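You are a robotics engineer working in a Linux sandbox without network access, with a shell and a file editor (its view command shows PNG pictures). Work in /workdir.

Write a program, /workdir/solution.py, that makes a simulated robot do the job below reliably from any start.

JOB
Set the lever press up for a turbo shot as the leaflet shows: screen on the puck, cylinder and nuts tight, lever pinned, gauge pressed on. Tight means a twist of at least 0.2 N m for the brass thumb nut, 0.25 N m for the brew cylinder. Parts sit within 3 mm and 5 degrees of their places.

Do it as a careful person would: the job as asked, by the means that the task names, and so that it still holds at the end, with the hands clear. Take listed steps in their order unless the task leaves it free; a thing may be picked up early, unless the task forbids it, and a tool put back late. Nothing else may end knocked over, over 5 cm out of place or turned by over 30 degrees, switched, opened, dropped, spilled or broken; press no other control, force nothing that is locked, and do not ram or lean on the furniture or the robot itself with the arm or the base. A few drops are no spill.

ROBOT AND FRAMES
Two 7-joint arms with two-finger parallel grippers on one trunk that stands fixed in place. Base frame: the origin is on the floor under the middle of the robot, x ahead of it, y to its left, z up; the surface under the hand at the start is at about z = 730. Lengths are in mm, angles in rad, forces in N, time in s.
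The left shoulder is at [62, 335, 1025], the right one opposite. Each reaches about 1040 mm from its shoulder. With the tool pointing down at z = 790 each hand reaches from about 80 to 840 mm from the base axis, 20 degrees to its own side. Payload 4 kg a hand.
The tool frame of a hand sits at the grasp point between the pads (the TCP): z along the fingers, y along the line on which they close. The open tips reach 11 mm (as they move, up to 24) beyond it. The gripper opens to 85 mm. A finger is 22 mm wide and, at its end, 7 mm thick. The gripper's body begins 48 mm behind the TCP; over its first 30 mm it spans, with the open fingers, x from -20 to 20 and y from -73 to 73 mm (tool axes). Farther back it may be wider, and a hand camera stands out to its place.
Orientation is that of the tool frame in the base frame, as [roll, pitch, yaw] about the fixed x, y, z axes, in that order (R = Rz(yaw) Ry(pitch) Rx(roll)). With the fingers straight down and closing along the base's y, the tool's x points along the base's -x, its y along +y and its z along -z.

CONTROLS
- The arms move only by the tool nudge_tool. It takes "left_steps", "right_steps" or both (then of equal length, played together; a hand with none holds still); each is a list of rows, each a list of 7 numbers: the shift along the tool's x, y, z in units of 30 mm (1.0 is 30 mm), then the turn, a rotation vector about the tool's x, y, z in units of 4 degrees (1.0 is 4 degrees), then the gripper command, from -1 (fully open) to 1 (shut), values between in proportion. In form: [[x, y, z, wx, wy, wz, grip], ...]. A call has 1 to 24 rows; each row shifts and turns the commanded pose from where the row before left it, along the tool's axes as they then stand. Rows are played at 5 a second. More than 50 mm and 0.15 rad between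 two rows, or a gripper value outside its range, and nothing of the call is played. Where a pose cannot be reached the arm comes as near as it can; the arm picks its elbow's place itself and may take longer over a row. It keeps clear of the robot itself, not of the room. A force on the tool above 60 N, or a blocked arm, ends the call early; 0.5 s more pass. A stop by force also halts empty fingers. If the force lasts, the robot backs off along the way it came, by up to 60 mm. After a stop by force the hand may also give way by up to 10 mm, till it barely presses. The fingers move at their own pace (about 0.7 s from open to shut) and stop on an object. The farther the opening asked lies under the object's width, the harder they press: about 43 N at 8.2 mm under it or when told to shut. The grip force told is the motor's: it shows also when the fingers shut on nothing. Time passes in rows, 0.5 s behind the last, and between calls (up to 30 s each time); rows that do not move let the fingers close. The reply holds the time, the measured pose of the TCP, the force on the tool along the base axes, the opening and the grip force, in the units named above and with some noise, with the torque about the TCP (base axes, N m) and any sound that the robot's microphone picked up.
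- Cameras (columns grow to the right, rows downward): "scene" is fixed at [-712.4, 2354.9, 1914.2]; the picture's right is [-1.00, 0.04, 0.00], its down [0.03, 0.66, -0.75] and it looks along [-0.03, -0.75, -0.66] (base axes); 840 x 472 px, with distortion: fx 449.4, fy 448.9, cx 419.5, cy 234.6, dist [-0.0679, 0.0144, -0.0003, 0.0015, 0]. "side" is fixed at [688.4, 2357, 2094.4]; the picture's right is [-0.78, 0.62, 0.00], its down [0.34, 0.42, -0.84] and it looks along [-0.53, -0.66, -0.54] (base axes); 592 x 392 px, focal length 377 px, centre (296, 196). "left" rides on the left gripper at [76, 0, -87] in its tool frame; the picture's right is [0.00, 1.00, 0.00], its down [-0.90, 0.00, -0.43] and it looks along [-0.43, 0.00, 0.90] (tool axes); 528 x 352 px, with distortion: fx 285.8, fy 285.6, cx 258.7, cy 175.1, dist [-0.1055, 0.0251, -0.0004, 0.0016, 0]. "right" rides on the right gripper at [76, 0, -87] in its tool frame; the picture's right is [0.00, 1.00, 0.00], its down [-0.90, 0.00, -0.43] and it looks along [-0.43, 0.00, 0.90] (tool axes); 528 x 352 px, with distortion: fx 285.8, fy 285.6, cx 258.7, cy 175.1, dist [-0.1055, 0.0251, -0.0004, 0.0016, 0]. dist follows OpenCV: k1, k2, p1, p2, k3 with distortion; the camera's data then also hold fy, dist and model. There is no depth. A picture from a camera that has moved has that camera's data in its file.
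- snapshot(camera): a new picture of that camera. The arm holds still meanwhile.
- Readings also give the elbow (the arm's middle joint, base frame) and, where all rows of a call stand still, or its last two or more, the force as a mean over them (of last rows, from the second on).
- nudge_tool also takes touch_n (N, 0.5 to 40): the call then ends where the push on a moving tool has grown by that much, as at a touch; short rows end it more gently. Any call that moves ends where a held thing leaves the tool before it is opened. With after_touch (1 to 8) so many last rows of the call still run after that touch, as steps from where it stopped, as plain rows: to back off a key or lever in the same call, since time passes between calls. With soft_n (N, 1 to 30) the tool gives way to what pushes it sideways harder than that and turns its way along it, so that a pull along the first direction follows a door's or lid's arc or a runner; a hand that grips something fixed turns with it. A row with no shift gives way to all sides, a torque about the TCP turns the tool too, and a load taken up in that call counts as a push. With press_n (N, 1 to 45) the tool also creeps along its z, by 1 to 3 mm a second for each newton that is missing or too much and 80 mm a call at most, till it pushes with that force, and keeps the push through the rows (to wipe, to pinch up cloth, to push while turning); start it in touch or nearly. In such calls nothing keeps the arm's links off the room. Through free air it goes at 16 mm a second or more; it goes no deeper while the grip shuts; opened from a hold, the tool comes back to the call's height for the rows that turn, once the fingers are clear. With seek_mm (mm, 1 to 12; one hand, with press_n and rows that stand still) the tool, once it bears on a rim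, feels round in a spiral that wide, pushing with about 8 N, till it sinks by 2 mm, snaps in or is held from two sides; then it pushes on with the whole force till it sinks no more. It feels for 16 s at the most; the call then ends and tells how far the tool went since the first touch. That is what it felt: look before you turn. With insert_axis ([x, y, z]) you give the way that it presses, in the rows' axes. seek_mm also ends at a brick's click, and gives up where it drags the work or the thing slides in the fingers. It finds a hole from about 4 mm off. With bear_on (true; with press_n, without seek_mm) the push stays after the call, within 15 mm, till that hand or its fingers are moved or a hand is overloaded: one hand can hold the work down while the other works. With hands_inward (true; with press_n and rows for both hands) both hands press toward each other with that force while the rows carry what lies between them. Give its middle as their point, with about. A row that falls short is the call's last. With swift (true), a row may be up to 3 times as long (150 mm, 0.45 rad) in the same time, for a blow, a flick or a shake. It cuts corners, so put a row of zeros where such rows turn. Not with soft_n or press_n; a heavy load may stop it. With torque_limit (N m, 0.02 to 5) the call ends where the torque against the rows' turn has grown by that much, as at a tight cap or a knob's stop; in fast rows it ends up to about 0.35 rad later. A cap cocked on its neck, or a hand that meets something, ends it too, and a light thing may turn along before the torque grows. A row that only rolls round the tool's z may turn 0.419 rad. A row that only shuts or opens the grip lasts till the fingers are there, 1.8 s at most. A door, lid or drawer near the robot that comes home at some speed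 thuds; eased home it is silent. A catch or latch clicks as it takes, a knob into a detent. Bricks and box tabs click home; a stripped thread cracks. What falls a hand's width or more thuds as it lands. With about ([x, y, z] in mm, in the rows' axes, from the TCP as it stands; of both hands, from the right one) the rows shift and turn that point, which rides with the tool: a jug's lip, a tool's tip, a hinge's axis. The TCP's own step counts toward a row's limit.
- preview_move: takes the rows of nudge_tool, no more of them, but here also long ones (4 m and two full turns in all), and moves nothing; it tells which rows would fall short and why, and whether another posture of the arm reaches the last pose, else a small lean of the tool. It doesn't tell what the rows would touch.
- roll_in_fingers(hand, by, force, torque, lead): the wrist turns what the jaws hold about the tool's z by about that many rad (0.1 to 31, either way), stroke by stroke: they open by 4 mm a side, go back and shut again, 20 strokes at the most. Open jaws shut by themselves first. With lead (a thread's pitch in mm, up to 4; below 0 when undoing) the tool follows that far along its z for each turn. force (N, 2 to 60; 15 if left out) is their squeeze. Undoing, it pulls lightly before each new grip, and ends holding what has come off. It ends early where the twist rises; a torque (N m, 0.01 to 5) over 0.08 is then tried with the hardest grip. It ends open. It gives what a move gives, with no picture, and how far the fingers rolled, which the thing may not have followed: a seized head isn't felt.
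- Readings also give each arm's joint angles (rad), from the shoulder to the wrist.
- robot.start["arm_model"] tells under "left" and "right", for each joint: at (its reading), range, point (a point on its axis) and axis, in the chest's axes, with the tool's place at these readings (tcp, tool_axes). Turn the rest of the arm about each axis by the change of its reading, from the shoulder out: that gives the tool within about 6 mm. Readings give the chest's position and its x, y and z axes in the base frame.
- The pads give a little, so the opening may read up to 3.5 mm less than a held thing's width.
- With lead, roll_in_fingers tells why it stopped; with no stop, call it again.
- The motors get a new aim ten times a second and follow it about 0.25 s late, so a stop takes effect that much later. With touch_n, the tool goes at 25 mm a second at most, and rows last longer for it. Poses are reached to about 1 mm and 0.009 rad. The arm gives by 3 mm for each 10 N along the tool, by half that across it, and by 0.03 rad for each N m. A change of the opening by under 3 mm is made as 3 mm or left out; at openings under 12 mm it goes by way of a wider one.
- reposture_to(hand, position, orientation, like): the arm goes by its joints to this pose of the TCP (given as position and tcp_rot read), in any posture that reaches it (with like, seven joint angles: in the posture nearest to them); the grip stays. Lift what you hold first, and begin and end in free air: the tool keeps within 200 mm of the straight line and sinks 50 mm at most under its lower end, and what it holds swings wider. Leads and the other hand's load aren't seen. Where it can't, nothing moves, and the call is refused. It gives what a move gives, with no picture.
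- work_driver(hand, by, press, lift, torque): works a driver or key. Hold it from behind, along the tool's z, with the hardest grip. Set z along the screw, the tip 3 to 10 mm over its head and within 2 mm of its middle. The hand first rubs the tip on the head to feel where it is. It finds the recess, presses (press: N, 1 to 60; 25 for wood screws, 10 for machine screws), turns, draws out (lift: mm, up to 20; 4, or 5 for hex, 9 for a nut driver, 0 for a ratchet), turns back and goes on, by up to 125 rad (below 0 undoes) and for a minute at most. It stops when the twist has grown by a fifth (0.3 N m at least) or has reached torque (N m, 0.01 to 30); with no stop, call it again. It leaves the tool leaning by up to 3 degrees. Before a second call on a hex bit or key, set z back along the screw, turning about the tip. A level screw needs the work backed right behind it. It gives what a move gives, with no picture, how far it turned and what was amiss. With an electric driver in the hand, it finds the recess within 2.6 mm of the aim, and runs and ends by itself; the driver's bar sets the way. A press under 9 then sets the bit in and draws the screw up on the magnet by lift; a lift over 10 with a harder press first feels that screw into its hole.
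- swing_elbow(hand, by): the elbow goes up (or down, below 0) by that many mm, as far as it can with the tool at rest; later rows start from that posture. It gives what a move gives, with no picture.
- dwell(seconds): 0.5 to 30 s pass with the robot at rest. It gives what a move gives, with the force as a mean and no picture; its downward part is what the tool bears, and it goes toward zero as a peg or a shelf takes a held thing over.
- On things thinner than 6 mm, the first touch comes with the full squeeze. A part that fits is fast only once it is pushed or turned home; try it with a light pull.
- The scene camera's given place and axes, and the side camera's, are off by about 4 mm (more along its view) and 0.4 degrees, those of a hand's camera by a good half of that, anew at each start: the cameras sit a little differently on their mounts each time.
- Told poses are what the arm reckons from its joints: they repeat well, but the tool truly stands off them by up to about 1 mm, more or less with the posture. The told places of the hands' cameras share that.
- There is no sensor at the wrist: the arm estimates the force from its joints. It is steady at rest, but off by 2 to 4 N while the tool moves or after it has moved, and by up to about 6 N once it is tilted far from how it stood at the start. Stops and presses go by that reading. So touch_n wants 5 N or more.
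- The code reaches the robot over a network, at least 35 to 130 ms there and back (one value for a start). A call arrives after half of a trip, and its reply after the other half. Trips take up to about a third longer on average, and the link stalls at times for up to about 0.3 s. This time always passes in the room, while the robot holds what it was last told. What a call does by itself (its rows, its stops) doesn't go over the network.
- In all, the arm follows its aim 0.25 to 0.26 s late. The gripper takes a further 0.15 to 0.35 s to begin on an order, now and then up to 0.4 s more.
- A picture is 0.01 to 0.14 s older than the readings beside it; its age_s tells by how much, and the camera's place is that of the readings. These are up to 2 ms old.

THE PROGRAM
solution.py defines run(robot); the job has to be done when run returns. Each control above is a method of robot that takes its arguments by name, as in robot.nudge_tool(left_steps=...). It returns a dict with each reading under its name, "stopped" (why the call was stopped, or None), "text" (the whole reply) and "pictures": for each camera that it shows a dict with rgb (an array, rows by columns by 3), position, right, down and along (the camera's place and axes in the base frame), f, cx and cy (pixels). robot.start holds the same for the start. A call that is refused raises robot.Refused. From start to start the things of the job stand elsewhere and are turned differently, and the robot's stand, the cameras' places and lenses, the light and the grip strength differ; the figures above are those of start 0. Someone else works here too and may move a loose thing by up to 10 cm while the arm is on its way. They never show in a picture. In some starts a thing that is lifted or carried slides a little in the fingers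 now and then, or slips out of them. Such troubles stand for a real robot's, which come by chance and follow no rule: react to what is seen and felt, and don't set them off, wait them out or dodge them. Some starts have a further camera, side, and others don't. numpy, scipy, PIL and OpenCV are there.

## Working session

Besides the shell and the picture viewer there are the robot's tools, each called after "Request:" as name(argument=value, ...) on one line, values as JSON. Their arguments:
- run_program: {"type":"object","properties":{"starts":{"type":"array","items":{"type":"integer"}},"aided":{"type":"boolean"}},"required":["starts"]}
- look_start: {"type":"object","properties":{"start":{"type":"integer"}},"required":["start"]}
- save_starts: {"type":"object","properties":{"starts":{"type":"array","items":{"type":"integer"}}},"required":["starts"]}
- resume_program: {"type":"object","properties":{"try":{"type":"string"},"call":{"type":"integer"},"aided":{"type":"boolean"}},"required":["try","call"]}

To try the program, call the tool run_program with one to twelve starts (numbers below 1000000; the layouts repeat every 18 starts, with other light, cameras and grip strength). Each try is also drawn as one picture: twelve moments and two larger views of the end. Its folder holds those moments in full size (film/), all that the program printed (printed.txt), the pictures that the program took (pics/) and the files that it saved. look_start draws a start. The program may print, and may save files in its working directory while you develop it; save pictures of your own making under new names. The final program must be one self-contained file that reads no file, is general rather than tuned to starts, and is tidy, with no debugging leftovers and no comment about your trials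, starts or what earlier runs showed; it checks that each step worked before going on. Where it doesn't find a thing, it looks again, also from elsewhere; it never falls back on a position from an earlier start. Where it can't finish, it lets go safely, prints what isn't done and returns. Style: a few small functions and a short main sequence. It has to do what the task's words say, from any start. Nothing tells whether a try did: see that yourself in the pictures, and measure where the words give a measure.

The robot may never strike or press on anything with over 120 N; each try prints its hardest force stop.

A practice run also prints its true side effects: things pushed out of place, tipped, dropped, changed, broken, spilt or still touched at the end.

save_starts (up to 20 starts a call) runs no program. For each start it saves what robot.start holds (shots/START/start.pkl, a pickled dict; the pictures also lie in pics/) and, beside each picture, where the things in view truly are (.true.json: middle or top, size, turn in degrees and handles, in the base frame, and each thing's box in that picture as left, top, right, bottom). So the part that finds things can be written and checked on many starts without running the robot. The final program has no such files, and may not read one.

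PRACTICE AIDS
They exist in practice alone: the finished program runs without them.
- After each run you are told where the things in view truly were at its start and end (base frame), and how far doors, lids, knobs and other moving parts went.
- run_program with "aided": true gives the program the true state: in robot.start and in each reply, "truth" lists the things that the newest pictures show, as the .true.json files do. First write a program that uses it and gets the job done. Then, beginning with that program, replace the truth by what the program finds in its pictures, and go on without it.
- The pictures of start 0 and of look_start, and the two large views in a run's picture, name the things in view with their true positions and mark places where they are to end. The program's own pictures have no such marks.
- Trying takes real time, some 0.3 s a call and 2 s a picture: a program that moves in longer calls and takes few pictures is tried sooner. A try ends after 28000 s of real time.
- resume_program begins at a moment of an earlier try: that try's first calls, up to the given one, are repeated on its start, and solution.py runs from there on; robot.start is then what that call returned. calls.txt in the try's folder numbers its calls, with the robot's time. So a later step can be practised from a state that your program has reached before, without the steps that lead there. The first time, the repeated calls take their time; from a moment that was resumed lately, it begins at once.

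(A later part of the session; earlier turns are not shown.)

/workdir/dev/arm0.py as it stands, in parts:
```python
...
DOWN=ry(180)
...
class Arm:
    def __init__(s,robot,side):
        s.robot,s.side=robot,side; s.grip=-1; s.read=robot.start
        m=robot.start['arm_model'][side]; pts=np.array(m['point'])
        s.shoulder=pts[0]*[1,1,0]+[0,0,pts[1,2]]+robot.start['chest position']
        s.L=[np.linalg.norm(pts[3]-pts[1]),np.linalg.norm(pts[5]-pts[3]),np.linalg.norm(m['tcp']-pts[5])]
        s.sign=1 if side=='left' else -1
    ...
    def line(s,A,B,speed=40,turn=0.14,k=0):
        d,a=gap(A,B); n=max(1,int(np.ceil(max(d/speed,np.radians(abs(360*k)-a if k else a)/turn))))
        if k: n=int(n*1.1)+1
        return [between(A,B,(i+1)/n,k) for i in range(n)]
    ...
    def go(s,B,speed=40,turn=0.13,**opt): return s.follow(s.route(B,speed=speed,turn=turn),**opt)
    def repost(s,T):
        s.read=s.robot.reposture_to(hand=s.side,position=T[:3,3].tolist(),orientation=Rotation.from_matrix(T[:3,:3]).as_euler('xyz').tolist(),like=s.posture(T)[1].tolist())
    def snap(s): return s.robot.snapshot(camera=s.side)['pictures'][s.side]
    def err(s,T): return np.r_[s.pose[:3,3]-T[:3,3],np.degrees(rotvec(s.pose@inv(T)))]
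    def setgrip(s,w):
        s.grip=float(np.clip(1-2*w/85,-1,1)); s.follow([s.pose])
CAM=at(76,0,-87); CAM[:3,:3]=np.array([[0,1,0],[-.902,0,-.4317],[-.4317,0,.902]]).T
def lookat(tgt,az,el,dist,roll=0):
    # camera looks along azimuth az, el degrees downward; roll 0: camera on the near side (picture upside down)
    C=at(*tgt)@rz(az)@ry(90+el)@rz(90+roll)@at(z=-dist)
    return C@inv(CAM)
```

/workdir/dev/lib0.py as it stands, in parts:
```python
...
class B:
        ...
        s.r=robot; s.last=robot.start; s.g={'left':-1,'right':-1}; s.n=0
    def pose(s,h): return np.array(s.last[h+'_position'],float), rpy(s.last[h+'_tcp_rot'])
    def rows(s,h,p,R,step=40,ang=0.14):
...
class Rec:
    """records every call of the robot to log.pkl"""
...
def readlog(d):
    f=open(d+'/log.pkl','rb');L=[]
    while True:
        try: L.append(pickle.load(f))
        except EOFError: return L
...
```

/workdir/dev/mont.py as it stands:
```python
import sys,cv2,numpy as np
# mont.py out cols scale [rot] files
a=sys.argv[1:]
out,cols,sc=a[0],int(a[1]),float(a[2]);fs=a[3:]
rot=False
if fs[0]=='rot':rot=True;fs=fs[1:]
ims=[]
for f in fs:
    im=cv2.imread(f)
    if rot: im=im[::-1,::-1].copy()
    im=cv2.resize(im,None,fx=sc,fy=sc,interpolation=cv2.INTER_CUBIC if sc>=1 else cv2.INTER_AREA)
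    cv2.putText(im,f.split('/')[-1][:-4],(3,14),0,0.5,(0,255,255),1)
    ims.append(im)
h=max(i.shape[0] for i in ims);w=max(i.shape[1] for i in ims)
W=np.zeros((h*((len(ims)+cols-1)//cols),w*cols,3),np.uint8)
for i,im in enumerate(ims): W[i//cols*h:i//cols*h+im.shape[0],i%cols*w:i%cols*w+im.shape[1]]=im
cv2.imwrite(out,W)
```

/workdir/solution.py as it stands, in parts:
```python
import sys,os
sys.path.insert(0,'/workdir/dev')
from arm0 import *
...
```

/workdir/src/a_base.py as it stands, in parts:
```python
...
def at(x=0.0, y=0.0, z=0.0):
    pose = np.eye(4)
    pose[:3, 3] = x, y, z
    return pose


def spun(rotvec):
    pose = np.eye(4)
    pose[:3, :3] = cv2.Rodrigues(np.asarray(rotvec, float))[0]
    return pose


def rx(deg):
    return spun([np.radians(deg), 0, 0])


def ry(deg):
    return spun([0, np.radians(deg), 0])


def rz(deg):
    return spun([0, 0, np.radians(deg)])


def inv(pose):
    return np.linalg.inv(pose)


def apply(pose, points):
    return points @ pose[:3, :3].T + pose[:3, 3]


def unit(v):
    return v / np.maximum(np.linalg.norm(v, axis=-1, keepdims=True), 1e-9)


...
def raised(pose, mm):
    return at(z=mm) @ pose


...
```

```bash
cd /workdir
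cat > src/b_solid.py <<'E'


# ---------------------------------------------------------------- solids

class Solid:
    """An upright prism over a rounded rectangle or a circle, perhaps bored or tapered."""

    def __init__(self, paint, half, corner, lo, hi, frame=None, bore=0.0, taper=0.0, edges="lsh"):
        self.paint, self.corner, self.lo, self.hi = paint, corner, lo, hi
        self.core = np.array(half, float) - corner
        self.frame = np.eye(4) if frame is None else frame
        self.local = inv(self.frame)
        self.bore, self.taper, self.edges = bore, taper, edges
        self.rim, self.outward = self.perimeter()

    def perimeter(self, spacing=2.5):
        points, normals = [], []
        arc = int(np.ceil(max(self.corner * np.pi / 2 / spacing, 3) - 0.3)) if self.corner else 0
        for quarter in range(4):
            turn = rz(90 * quarter)[:2, :2]
            a, b = self.core if quarter % 2 == 0 else self.core[::-1]
            side = int(np.ceil(2 * b / spacing - 0.3))
            for share in (np.arange(side) + 0.5) / max(side, 1):
                points.append(turn @ [a + self.corner, b * (2 * share - 1)])
                normals.append(turn[:, 0])
            for angle in (np.arange(arc) + 0.5) / max(arc, 1) * np.pi / 2:
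                normals.append(turn @ [np.cos(angle), np.sin(angle)])
                points.append(turn @ [a, b] + self.corner * normals[-1])
        return np.array(points), np.array(normals)

    def ring(self, z):
        flat = self.rim + self.outward * self.taper * (z - self.lo)
        return np.c_[flat, np.full(len(flat), z)]

    def distance(self, points):
        p = apply(self.local, points)
        u, v = np.abs(p[..., 0]) - self.core[0], np.abs(p[..., 1]) - self.core[1]
        across = np.hypot(np.maximum(u, 0), np.maximum(v, 0)) + np.minimum(np.maximum(u, v), 0)
        across -= self.corner + self.taper * (np.clip(p[..., 2], self.lo, self.hi) - self.lo)
        if self.bore:
            across = np.maximum(across, self.bore - np.hypot(p[..., 0], p[..., 1]))
        along = np.maximum(self.lo - p[..., 2], p[..., 2] - self.hi)
        outside = np.hypot(np.maximum(across, 0), np.maximum(along, 0))
        return outside + np.minimum(np.maximum(across, along), 0)

    def outline(self, eye):
        """Points and directions of the low rim (l), sides (s), high rim (h) and bore, seen from eye."""
        eye = apply(self.local, eye)
        around = np.c_[-self.outward[:, 1], self.outward[:, 0], np.zeros(len(self.rim))]
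        points, tangents = [np.zeros((0, 3))], [np.zeros((0, 3))]
        for mark, z in (("l", self.lo), ("h", self.hi)):
            if mark in self.edges:
                points.append(self.ring(z))
                tangents.append(around)
            if self.bore and mark.upper() in self.edges:
                some = slice(None, None, 1 if self.bore > 10 else 2)
                points.append(np.c_[self.outward * self.bore, np.full(len(around), z)][some])
                tangents.append(around[some])
        if "s" in self.edges:
            count = int(np.ceil((self.hi - self.lo) / 2.5 - 0.3)) or 1
            z = self.lo + (self.hi - self.lo) * (np.arange(count) + 0.5) / count
            radius = self.corner + self.taper * (z - self.lo)
            radius_at_eye = self.corner + self.taper * (eye[2] - self.lo)
            for signs, turn in itertools.product(((1, 1), (1, -1), (-1, 1), (-1, -1)), (1, -1)):
                to_eye = eye[:2] - self.core * signs
                cosine = radius_at_eye / max(np.linalg.norm(to_eye), 1e-6)
                angle = np.arctan2(to_eye[1], to_eye[0]) + turn * np.arccos(np.clip(cosine, -1, 1))
                normal = np.array([np.cos(angle), np.sin(angle)])
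                if abs(cosine) < 0.95 and (normal * signs >= 0).all():
                    points.append(np.c_[self.core * signs + radius[:, None] * normal, z])
                    tangents.append(np.tile([*(normal * self.taper), 1], (count, 1)))
        return apply(self.frame, np.vstack(points)), np.vstack(tangents) @ self.frame[:3, :3].T

    def skin(self, spacing):
        """Evenly spread points of the surface, with their normals."""
        step = max(1, round(spacing / 2.5))
        rings = max(1, round((self.hi - self.lo) / spacing))
        walls = [self.lo + (self.hi - self.lo) * (i + 0.5) / rings for i in range(rings)]
        sideways = np.c_[self.outward, np.zeros(len(self.rim))]
        points = [self.ring(z)[i % step::step] for i, z in enumerate(walls)]
        normals = [sideways[i % step::step] for i in range(rings)]
        for z, up in ((self.lo, -1), (self.hi, 1)):
            half = self.core + self.corner + self.taper * (z - self.lo)
            counts = np.maximum(np.round(2 * half / spacing), 1).astype(int)
            axes = [h * ((np.arange(n) + 0.5) / n * 2 - 1) for h, n in zip(half, counts)]
            grid = np.array([(x, y, z) for x in axes[0] for y in axes[1]])
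            grid = grid[self.distance(apply(self.frame, grid)) < 1e-6]
            points.append(grid)
            normals.append(np.tile([0, 0, up], (len(grid), 1)))
        return apply(self.frame, np.vstack(points)), np.vstack(normals) @ self.frame[:3, :3].T


def disc(paint, radius, lo, hi, frame=None, **more):
    return Solid(paint, (radius, radius), radius, lo, hi, frame, **more)


def block(paint, xs, ys, zs, corner=0.0, **more):
    half = (xs[1] - xs[0]) / 2, (ys[1] - ys[0]) / 2
    return Solid(paint, half, corner, *zs, at(sum(xs) / 2, sum(ys) / 2), **more)


def distance(solids, points):
    return np.min([solid.distance(points) for solid in solids], axis=0)


SIGHT_STEPS = np.geomspace(0.8, 170, 34)


def hidden(solids, points, eye):
    """Which points have one of the solids between them and the eye."""
    way = eye - points
    steps = np.minimum(SIGHT_STEPS, 0.8 * np.linalg.norm(way, axis=1, keepdims=True))
    probes = points[:, None] + unit(way)[:, None] * steps[..., None]
    return (distance(solids, probes) < -0.08).any(axis=1)
E
cat > dev/geo.py <<'E'
import sys; sys.path.insert(0,'/workdir/dev')
from arm0 import *
exec(open('/workdir/src/b_solid.py').read())
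from scipy.optimize import least_squares
def P(r,h):
    T=at(*r[h+'_position']); T[:3,:3]=Rotation.from_euler('xyz',r[h+'_tcp_rot']).as_matrix(); return T
def D6(d):
    T=spun(np.radians(d[3:6])); T[:3,3]=d[:3]; return T
u,_,vt=np.linalg.svd(CAM[:3,:3]);CAM[:3,:3]=u@vt
class V:
    def __init__(s,pic,tool=None,h=None,name=''):
        s.pic=pic;s.rgb=pic['rgb'];s.h=h;s.name=name
        if tool is None:
            C=at(*pic['position']);C[:3,:3]=np.array([pic['right'],pic['down'],pic['along']]).T
            u,_,vt=np.linalg.svd(C[:3,:3]);C[:3,:3]=u@vt; tool=C@inv(CAM)
        s.tool=tool; s.mount=CAM.copy()
        f=cv2.GaussianBlur(s.rgb.astype(np.float32),(0,0),0.6)
        s.f=f@np.array([[.58,.58,.58],[1.0,-1.0,0],[.55,.55,-1.1]],np.float32).T
    @property
    def cam(s): return s.tool@s.mount
    def proj(s,Pw,cam=None):
        Q=apply(inv(s.cam if cam is None else cam),Pw); x=Q[...,0]/Q[...,2];y=Q[...,1]/Q[...,2]
        k1,k2,p1,p2,k3=s.pic['dist'];r=x*x+y*y;g=1+r*(k1+r*(k2+r*k3))
        return np.stack([s.pic['f']*(x*g+2*p1*x*y+p2*(r+2*x*x))+s.pic['cx'],s.pic['fy']*(y*g+p1*(r+2*y*y)+2*p2*x*y)+s.pic['cy']],-1)
    def ray(s,uv):
        K=np.array([[s.pic['f'],0,s.pic['cx']],[0,s.pic['fy'],s.pic['cy']],[0,0,1]])
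        n=cv2.undistortPointsIter(np.array(uv,float).reshape(-1,1,2),K,np.array(s.pic['dist']),None,None,(3,50,1e-9)).reshape(-1,2)
        return unit(np.c_[n,np.ones(len(n))]@s.cam[:3,:3].T)
    def onplane(s,uv,T):
        d=s.ray(uv);c=s.cam[:3,3];t=((T[:3,3]-c)@T[:3,2])/(d@T[:3,2]); return apply(inv(T),c+d*t[:,None])
def rect(v,T,xs,ys,sc=5):
    x=np.arange(xs[0],xs[1],1/sc);y=np.arange(ys[1],ys[0],-1/sc)
    X,Y=np.meshgrid(x,y);uv=v.proj(apply(T,np.stack([X,Y,0*X],-1))).astype(np.float32)
    im=cv2.remap(v.rgb[:,:,::-1].copy(),uv[...,0],uv[...,1],cv2.INTER_CUBIC)
    for gx in range(int(np.ceil(xs[0]/10))*10,xs[1],10):
        u=int((gx-xs[0])*sc);cv2.line(im,(u,0),(u,8),(0,255,255),1);cv2.putText(im,str(gx),(u-10,20),0,.35,(0,255,255),1)
        for gy in range(int(np.ceil(ys[0]/10))*10,ys[1],10): cv2.circle(im,(u,int((ys[1]-gy)*sc)),1,(0,255,0),-1)
    for gy in range(int(np.ceil(ys[0]/10))*10,ys[1],10):
        u=int((ys[1]-gy)*sc);cv2.putText(im,str(gy),(2,u+4),0,.35,(0,255,255),1)
    return im
def views(run,told=False):
    out={};L=readlog(run)
    for i,(n,k,r) in enumerate(L):
        if n!='snapshot': last=r
        else:
            h=k['camera'];v=V(r['pictures'][h],P(last,h),h,str(i));v.read=last;v.truth=r.get('truth');out[i]=v
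    return out
def tile(ims,cols):
    h=max(i.shape[0] for i in ims);w=max(i.shape[1] for i in ims)
    W=np.zeros((h*((len(ims)+cols-1)//cols),w*cols,3),np.uint8)
    for i,im in enumerate(ims): W[i//cols*h:i//cols*h+im.shape[0],i%cols*w:i%cols*w+im.shape[1]]=im
    return W
E
cd dev; cat > an2.py <<'E'
from geo import *
Vs=views('../runs/006_start2');k=sorted(Vs)
ims=[]
for i in (k[0],k[1],k[2],k[3]):
    v=Vs[i];T=P(v.read,'right')
    F=T@(rx(-90)@rz(180) if i==k[3] else ry(90)@rz(90))
    ims.append(rect(v,F,(-100,100),(-190 ,30) if F[2,1]<0 else (-30,190),2.4)); print(inv(T)@F)
cv2.imwrite('../v/a.png',tile(ims,4))
E
python3 an2.py | head -0
```

```text
Exception ignored on flushing sys.stdout:
BrokenPipeError: [Errno 32] Broken pipe
```

View /workdir/v/a.png

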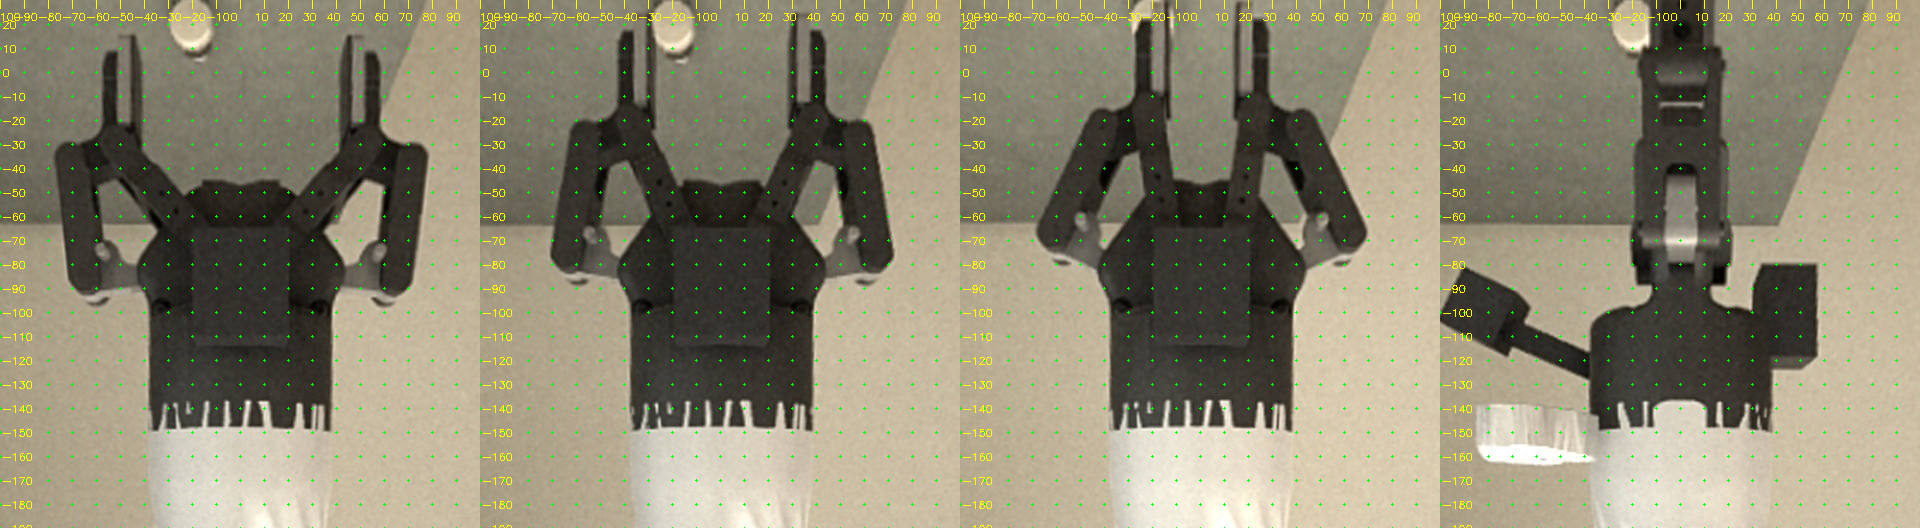

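```bash
cd /workdir
cat > solution.py <<'E'
import sys,os
sys.path.insert(0,'/workdir/dev')
from arm0 import *
def run(robot):
    robot=Rec(robot)
    L,R=Arm(robot,'left'),Arm(robot,'right')
    for a in (L,R):
        a.repost(at(400,a.sign*350,1050)@rz(180)@DOWN)
    def view(tgt,az,el,d):
        T=lookat(tgt,az,el,d); h=T.copy();h[2,3]=max(h[2,3],970)
        p=L.pose;p[2,3]=max(p[2,3],970)
        L.go(p);L.go(h);L.go(T);L.go(T);L.snap()
    for az in (180,90,-90,40): view((450,-52,800),az,70,290)
    view((450,48,890),180,50,175);view((450,48,890),-90,50,175)
    view((450,-52,760),180,40,200)
    view((454,228,770),180,85,235);view((454,228,770),-90,70,230);view((454,260,800),20,40,220);view((452,285,850),30,35,170)
    view((341,320,775),180,80,175);view((341,320,775),-90,35,185)
    view((347,130,750),180,88,170);view((347,130,750),-90,45,170)
    view((541,326,850),-120,55,170)
    p=L.pose;p[2,3]=1100;L.go(p)
    L.repost(lookat((430,-100,1080),-90,20,175,180))
    for name,x,y,z,yaw,w,off in [('basket',302,-344,776,160,75,12),('screen',344,-418,769,170,62,16),('gauge',498,-399,772.5,180,55,20),('cyl',441,-325,798,90,80,30),
          ('porta',365,-230,782,182,45,10),('lever',566,-263,772,92,45,13),('nut',335,-139,767,90,42,20),('pin',349,44.6,767,199,35,19),('piston',480,-552,764,87,45,16)]:
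        a=R;G=at(x,y,z)@rz(yaw)@DOWN
        a.setgrip(w);a.go(raised(G,200));a.go(raised(G,30));a.go(G,speed=10);a.setgrip(0);print(name,a['opening'],a['grip_force'],a['force'])
        a.go(raised(G,30),speed=10);a.go(raised(G,250))
        sh={'porta':70,'lever':70}.get(name,0)
        for t in (20,60):
            if name in('porta','lever','pin','piston'):
                sgn=-1
                T=at(430,-100-(25 if t==60 else 0),1080)@rx(20 if t==20 else 75)@rz(180 if name!='lever' else 0)@DOWN@at(sgn*sh,0,-off)
                if t==20: T=at(430,-100,1080)@rx(-20)@rz(180 if name!='lever' else 0)@DOWN@at(sgn*sh,0,-off)
            else: T=at(430,-100,1080)@rx(-20 if t==20 else 25)@rz(90)@DOWN@at(0,0,-off)
            if name=='lever': T=at(430,-100,1080)@rx(-20 if t==20 else 60)@rz(180)@DOWN@at(-70,0,-off)
            a.go(T);a.go(T);L.snap()
        print(' f',a['force'])
        a.snap()
        a.go(raised(G,250));a.go(raised(G,30));a.go(raised(G,.5),speed=10);a.setgrip(w);a.go(raised(G,200))
E
```

```text
(no output)
```

Request:
run_program(starts=[2], aided=true)

```text
start 2: the program ran to its end; ended at 392 s after 258 calls; force stops 1, the hardest at 67 N; side effects: none; picture: runs/007_start2/film.png
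truly, at the start (base frame, mm): press base middle [450.0, -52.0, 822.0], turned -88.0 degrees; slim scale middle [347.0, 130.0, 747.0], turned -88.0 degrees; shot glass middle [341.0, 320.0, 771.0], turned -178.0 degrees; walnut pillar middle [541.0, 326.0, 795.0], turned -88.0 degrees; walnut pillar middle [543.0, 264.0, 795.0], turned -88.0 degrees; red press bridge middle [454.0, 228.0, 805.0], turned -88.0 degrees; press portafilter middle [381.0, -230.0, 762.0], turned -88.0 degrees; tamped basket middle [302.0, -344.0, 752.0], turned -172.0 degrees; small puck screen middle [344.0, -418.0, 753.0], turned -88.0 degrees; press piston middle [480.0, -552.0, 748.0], turned -93.0 degrees; press lever middle [566.0, -263.0, 759.0], turned -88.0 degrees; hinge pin middle [336.0, 40.0, 748.0], turned 109.0 degrees; brass thumb nut middle [583.0, 214.0, 747.0], turned -148.0 degrees; brass thumb nut middle [335.0, -139.0, 747.0], turned 36.0 degrees; brew cylinder middle [441.0, -325.0, 768.0], turned -88.0 degrees; pressure gauge middle [498.0, -399.0, 751.0], turned 156.0 degrees
truly, at the end (base frame, mm): press base middle [450.0, -52.0, 822.0], turned -88.0 degrees; slim scale middle [347.0, 130.0, 747.0], turned -88.0 degrees; shot glass middle [341.0, 320.0, 771.0], turned -178.0 degrees; walnut pillar middle [541.0, 326.0, 795.0], turned -88.0 degrees; walnut pillar middle [543.0, 264.0, 795.0], turned -88.0 degrees; red press bridge middle [454.0, 228.0, 805.0], turned -88.0 degrees; press portafilter middle [382.0, -229.0, 762.0], turned -88.0 degrees; tamped basket middle [302.0, -344.0, 752.0], turned -171.0 degrees; small puck screen middle [345.0, -419.0, 753.0], turned -88.0 degrees; press piston middle [480.0, -553.0, 748.0], turned -94.0 degrees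; press lever middle [566.0, -264.0, 759.0], turned -87.0 degrees; brass thumb nut middle [335.0, -139.0, 747.0], turned 36.0 degrees; brew cylinder middle [441.0, -325.0, 768.0], turned -89.0 degrees; pressure gauge middle [498.0, -398.0, 751.0], turned 157.0 degrees; press parts board middle [438.0, -53.0, 746.0], turned -88.0 degrees; press leaflet middle [783.0, 163.0, 863.0], turned -90.0 degrees
basket 60.0 38.4 [0.4 1.  1.4]
 f [-0.7 -0.2 -0.4]
screen 49.2 38.0 [-0.3  0.4  1.6]
 f [-0.9 -0.2  0.1]
gauge 39.1 38.9 [1.1 0.6 0.8]
 f [-0.3  0.5 -1. ]
cyl 57.5 38.8 [1.4 0.2 0.5]
 f [-0.4  0.9 -2. ]
porta 21.2 39.1 [0.  1.3 1.4]
 f [ 0.5 -1.4 -1.6]
lever 22.3 38.7 [0.4 0.8 0.5]
 f [ 0.5 -1.9  0.1]
nut 27.6 38.6 [-0.1  0.9  1.5]
 f [-0.3  0.3 -0.7]
pin 0.0 31.4 [  8.1 -21.1  22.3]
 f [ 0.6 -1.9 -0.1]
piston 31.3 39.3 [0.9 0.1 0. ]
 f [ 0.8 -2.2 -0.3]
```

```bash
cd /workdir; D=$(ls -d runs/* | tail -1); echo $D; L=($(ls $D/pics/*left.png | grep -v 000_)); python3 dev/mont.py v/a.png 4 0.95 ${L[@]:0:16};python3 dev/mont.py v/b.png 4 0.95 ${L[@]:16:18}
```

```text
runs/007_start2
```

View /workdir/v/b.png

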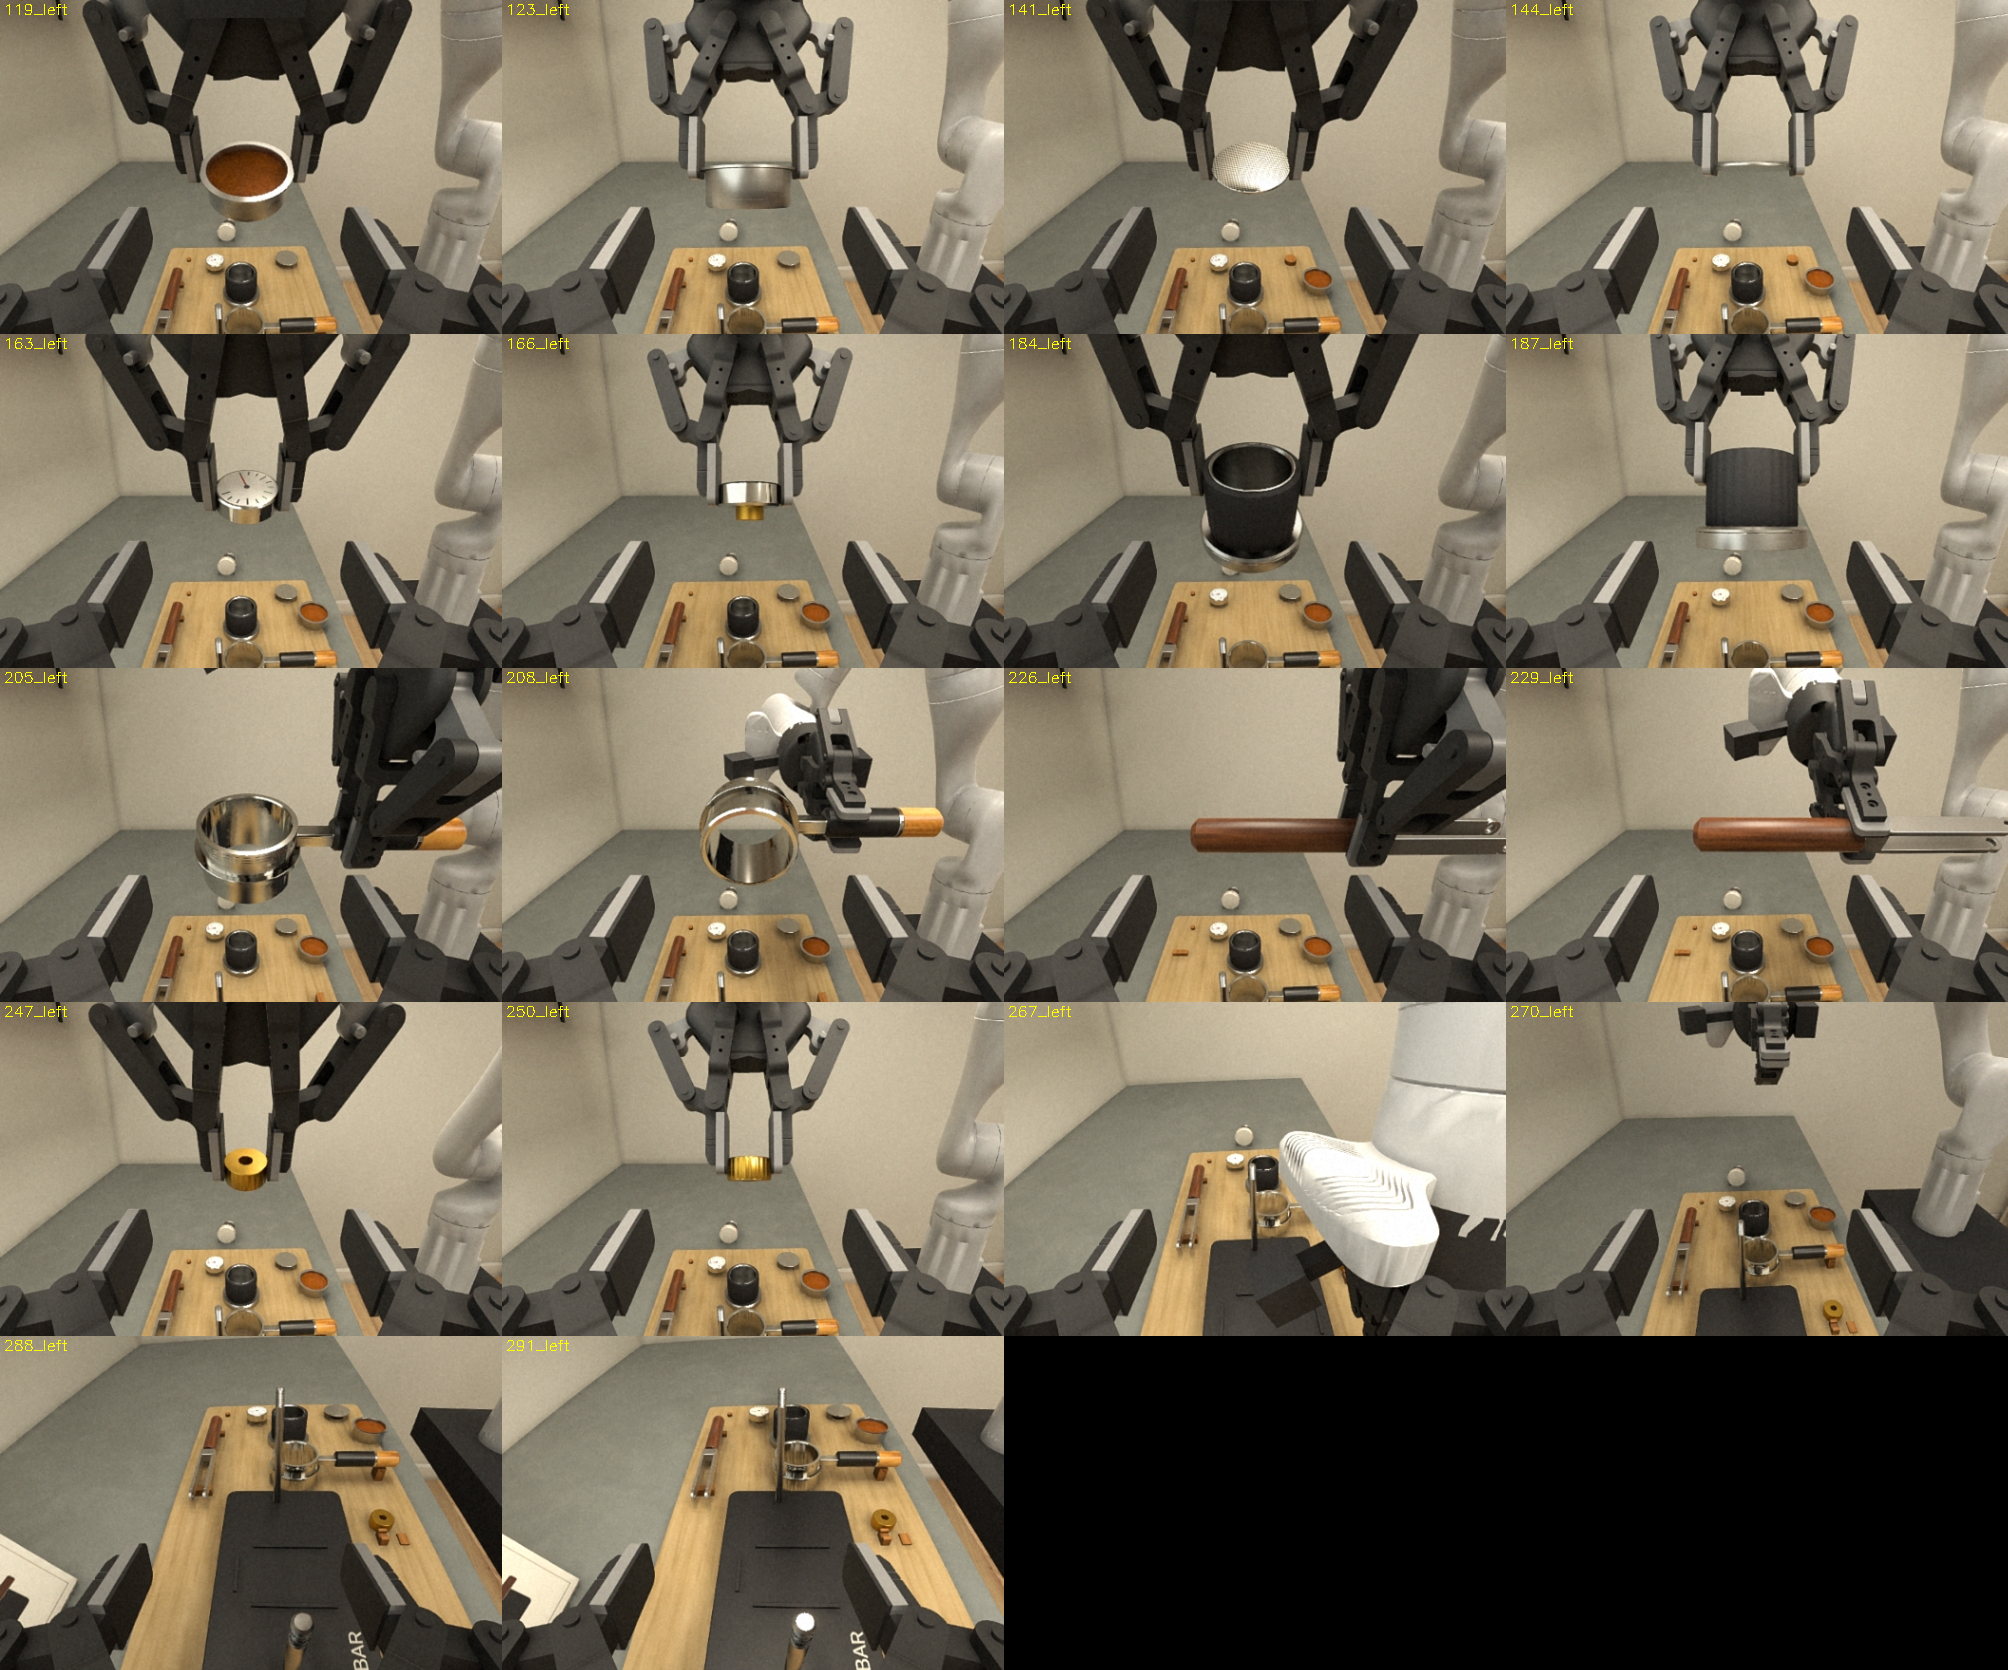

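```bash
cd /workdir/dev; cat > an2.py <<'E'
from geo import *
Vs=views('../runs/007_start2');k=sorted(Vs);print([(i,Vs[i].h[0]) for i in k])
kl=[i for i in k if Vs[i].h=='left']
ims=[]
for j,xs,ys in ((17,(-40,40),(-45,5)),(19,(-40,40),(-45,5)),(21,(-40,40),(-45,5)),(29,(-40,40),(-45,5)),(23,(-40,40),(-65,5))):
    v=Vs[kl[j]];T=P(v.read,'right')
    ims.append(rect(v,T@ry(90)@rz(-90),xs,ys,6))
v=Vs[kl[24]];T=P(v.read,'right'); ims.append(rect(v,T@rx(-90),(20,110),(-55,15),5.3))
a=tile(ims,3)
v=Vs[kl[25]];T=P(v.read,'right'); b=rect(v,T@at(z=42),(-70,115),(-40,40),4)
v=Vs[kl[26]];T=P(v.read,'right'); c=rect(v,T@at(y=-10)@rx(-90),(-115,-20),(-35,5),7)
v=Vs[kl[27]];T=P(v.read,'right'); d=rect(v,T@at(z=20),(-115,-20),(-20,20),7)
cv2.imwrite('../v/a.png',np.vstack([a,np.pad(tile([b,tile([c,d],1)],2),((0,0),(0,0),(0,0)))[:,:a.shape[1]]]))
E
python3 an2.py
```

```text
[(7, 'l'), (12, 'l'), (18, 'l'), (24, 'l'), (29, 'l'), (34, 'l'), (39, 'l'), (44, 'l'), (49, 'l'), (55, 'l'), (60, 'l'), (65, 'l'), (70, 'l'), (75, 'l'), (80, 'l'), (85, 'l'), (97, 'l'), (100, 'l'), (101, 'r'), (116, 'l'), (119, 'l'), (120, 'r'), (135, 'l'), (138, 'l'), (139, 'r'), (154, 'l'), (157, 'l'), (158, 'r'), (173, 'l'), (176, 'l'), (177, 'r'), (192, 'l'), (195, 'l'), (196, 'r'), (211, 'l'), (214, 'l'), (215, 'r'), (230, 'l'), (233, 'l'), (234, 'r'), (249, 'l'), (252, 'l'), (253, 'r')]
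```

View /workdir/v/a.png

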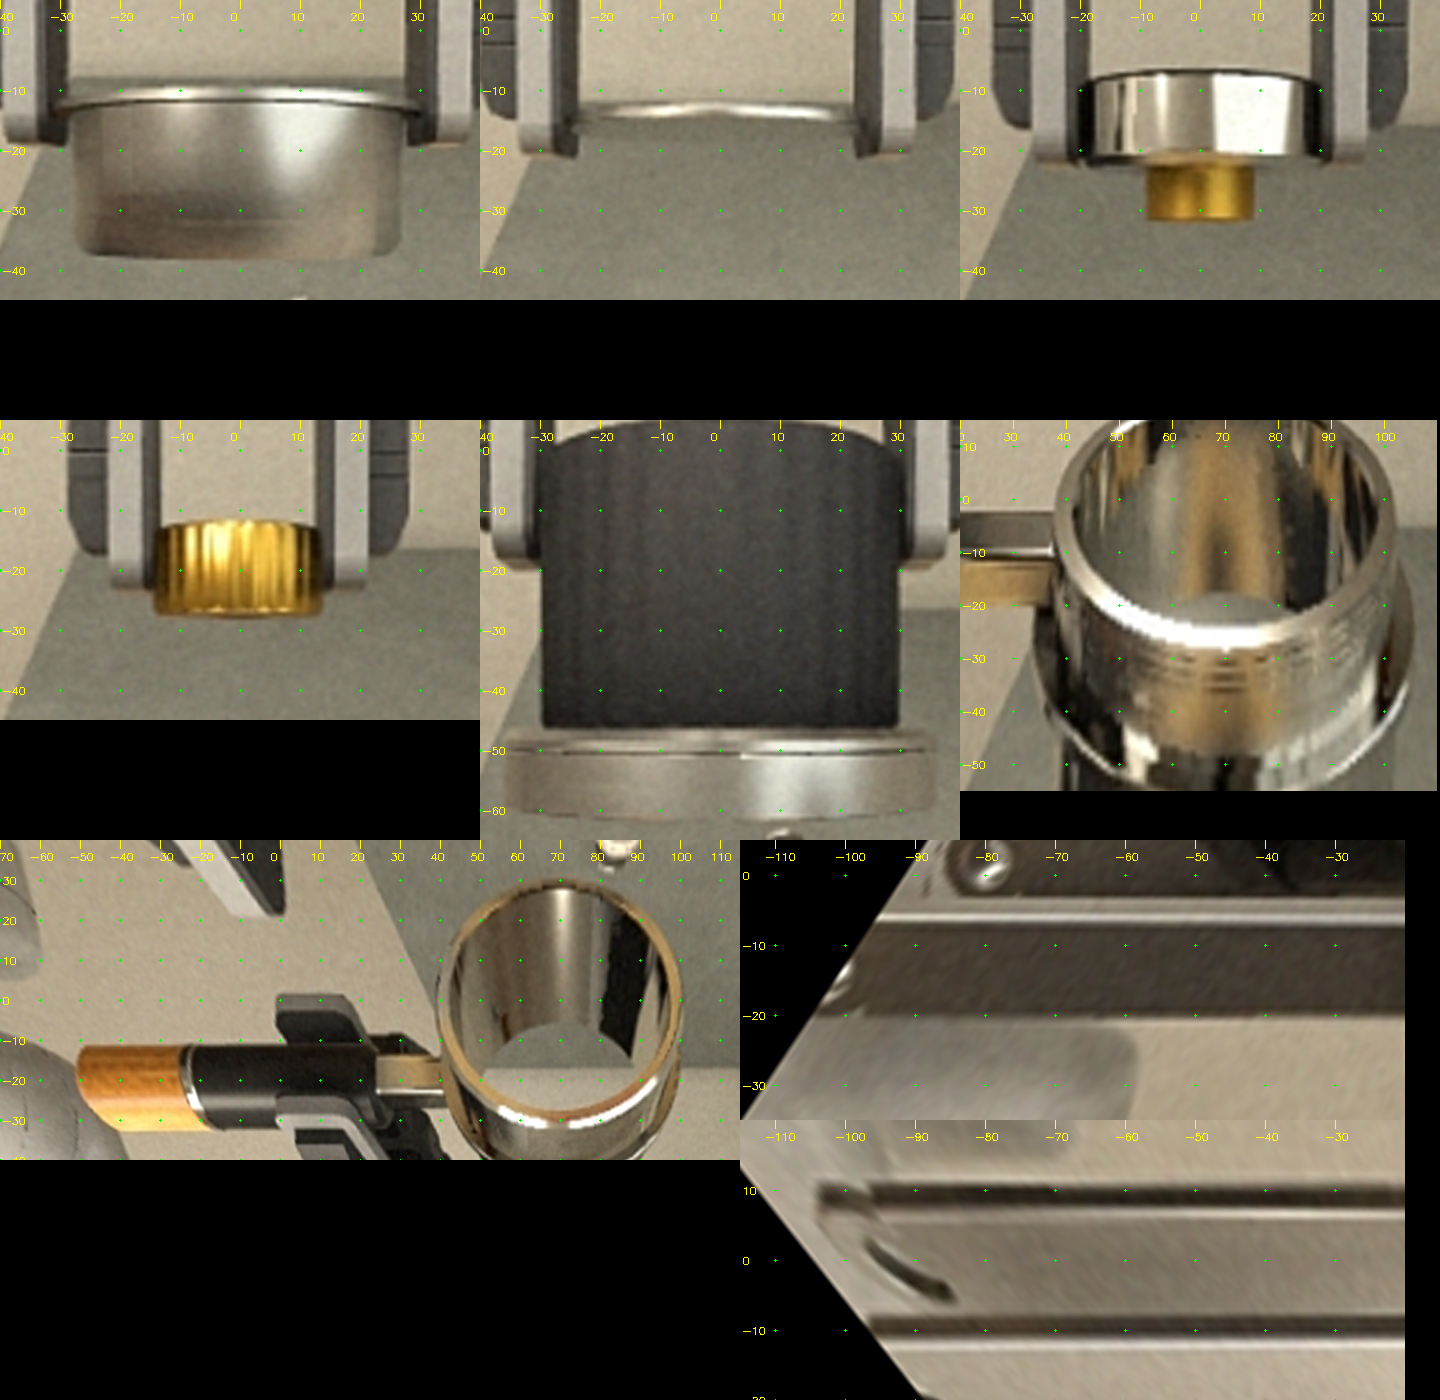

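```bash
cd /workdir/dev; cat > an2.py <<'E'
from geo import *
Vs=views('../runs/007_start2')
B=at(450,-52,740)@rz(-88.4);G=at(454,228,748)@rz(-88.4)
ims=[rect(Vs[7],B@at(z=20),(-125,125),(-75,75),2.8),rect(Vs[39],B@at(y=70)@rx(90),(-125,125),(-10,140),2.8),
rect(Vs[44],G@at(z=10),(-115,115),(-48,48),3.05),rect(Vs[29],B@rx(90),(-125,-25),(120,170),7)]
a=tile(ims,2)[:-60]
ims=[rect(Vs[60],G@at(y=-7)@rx(90),(-80,-35),(75,120),7.7),rect(Vs[55],G@at(y=-7)@rx(90),(-80,-35),(75,120),7.7),rect(Vs[70],at(341,320,740)@ry(90)@rx(-90)@rz(90)@rz(180),(-35,35),(-10,70),4.3),rect(Vs[75],at(347,130,755)@rz(-88.4),(-35,35),(-55,55),3.4)]
b=tile(ims,4)
cv2.imwrite('../v/a.png',tile([a,b],1)[:a.shape[0]+b.shape[0]])
E
python3 an2.py
```

```text
(no output)
```

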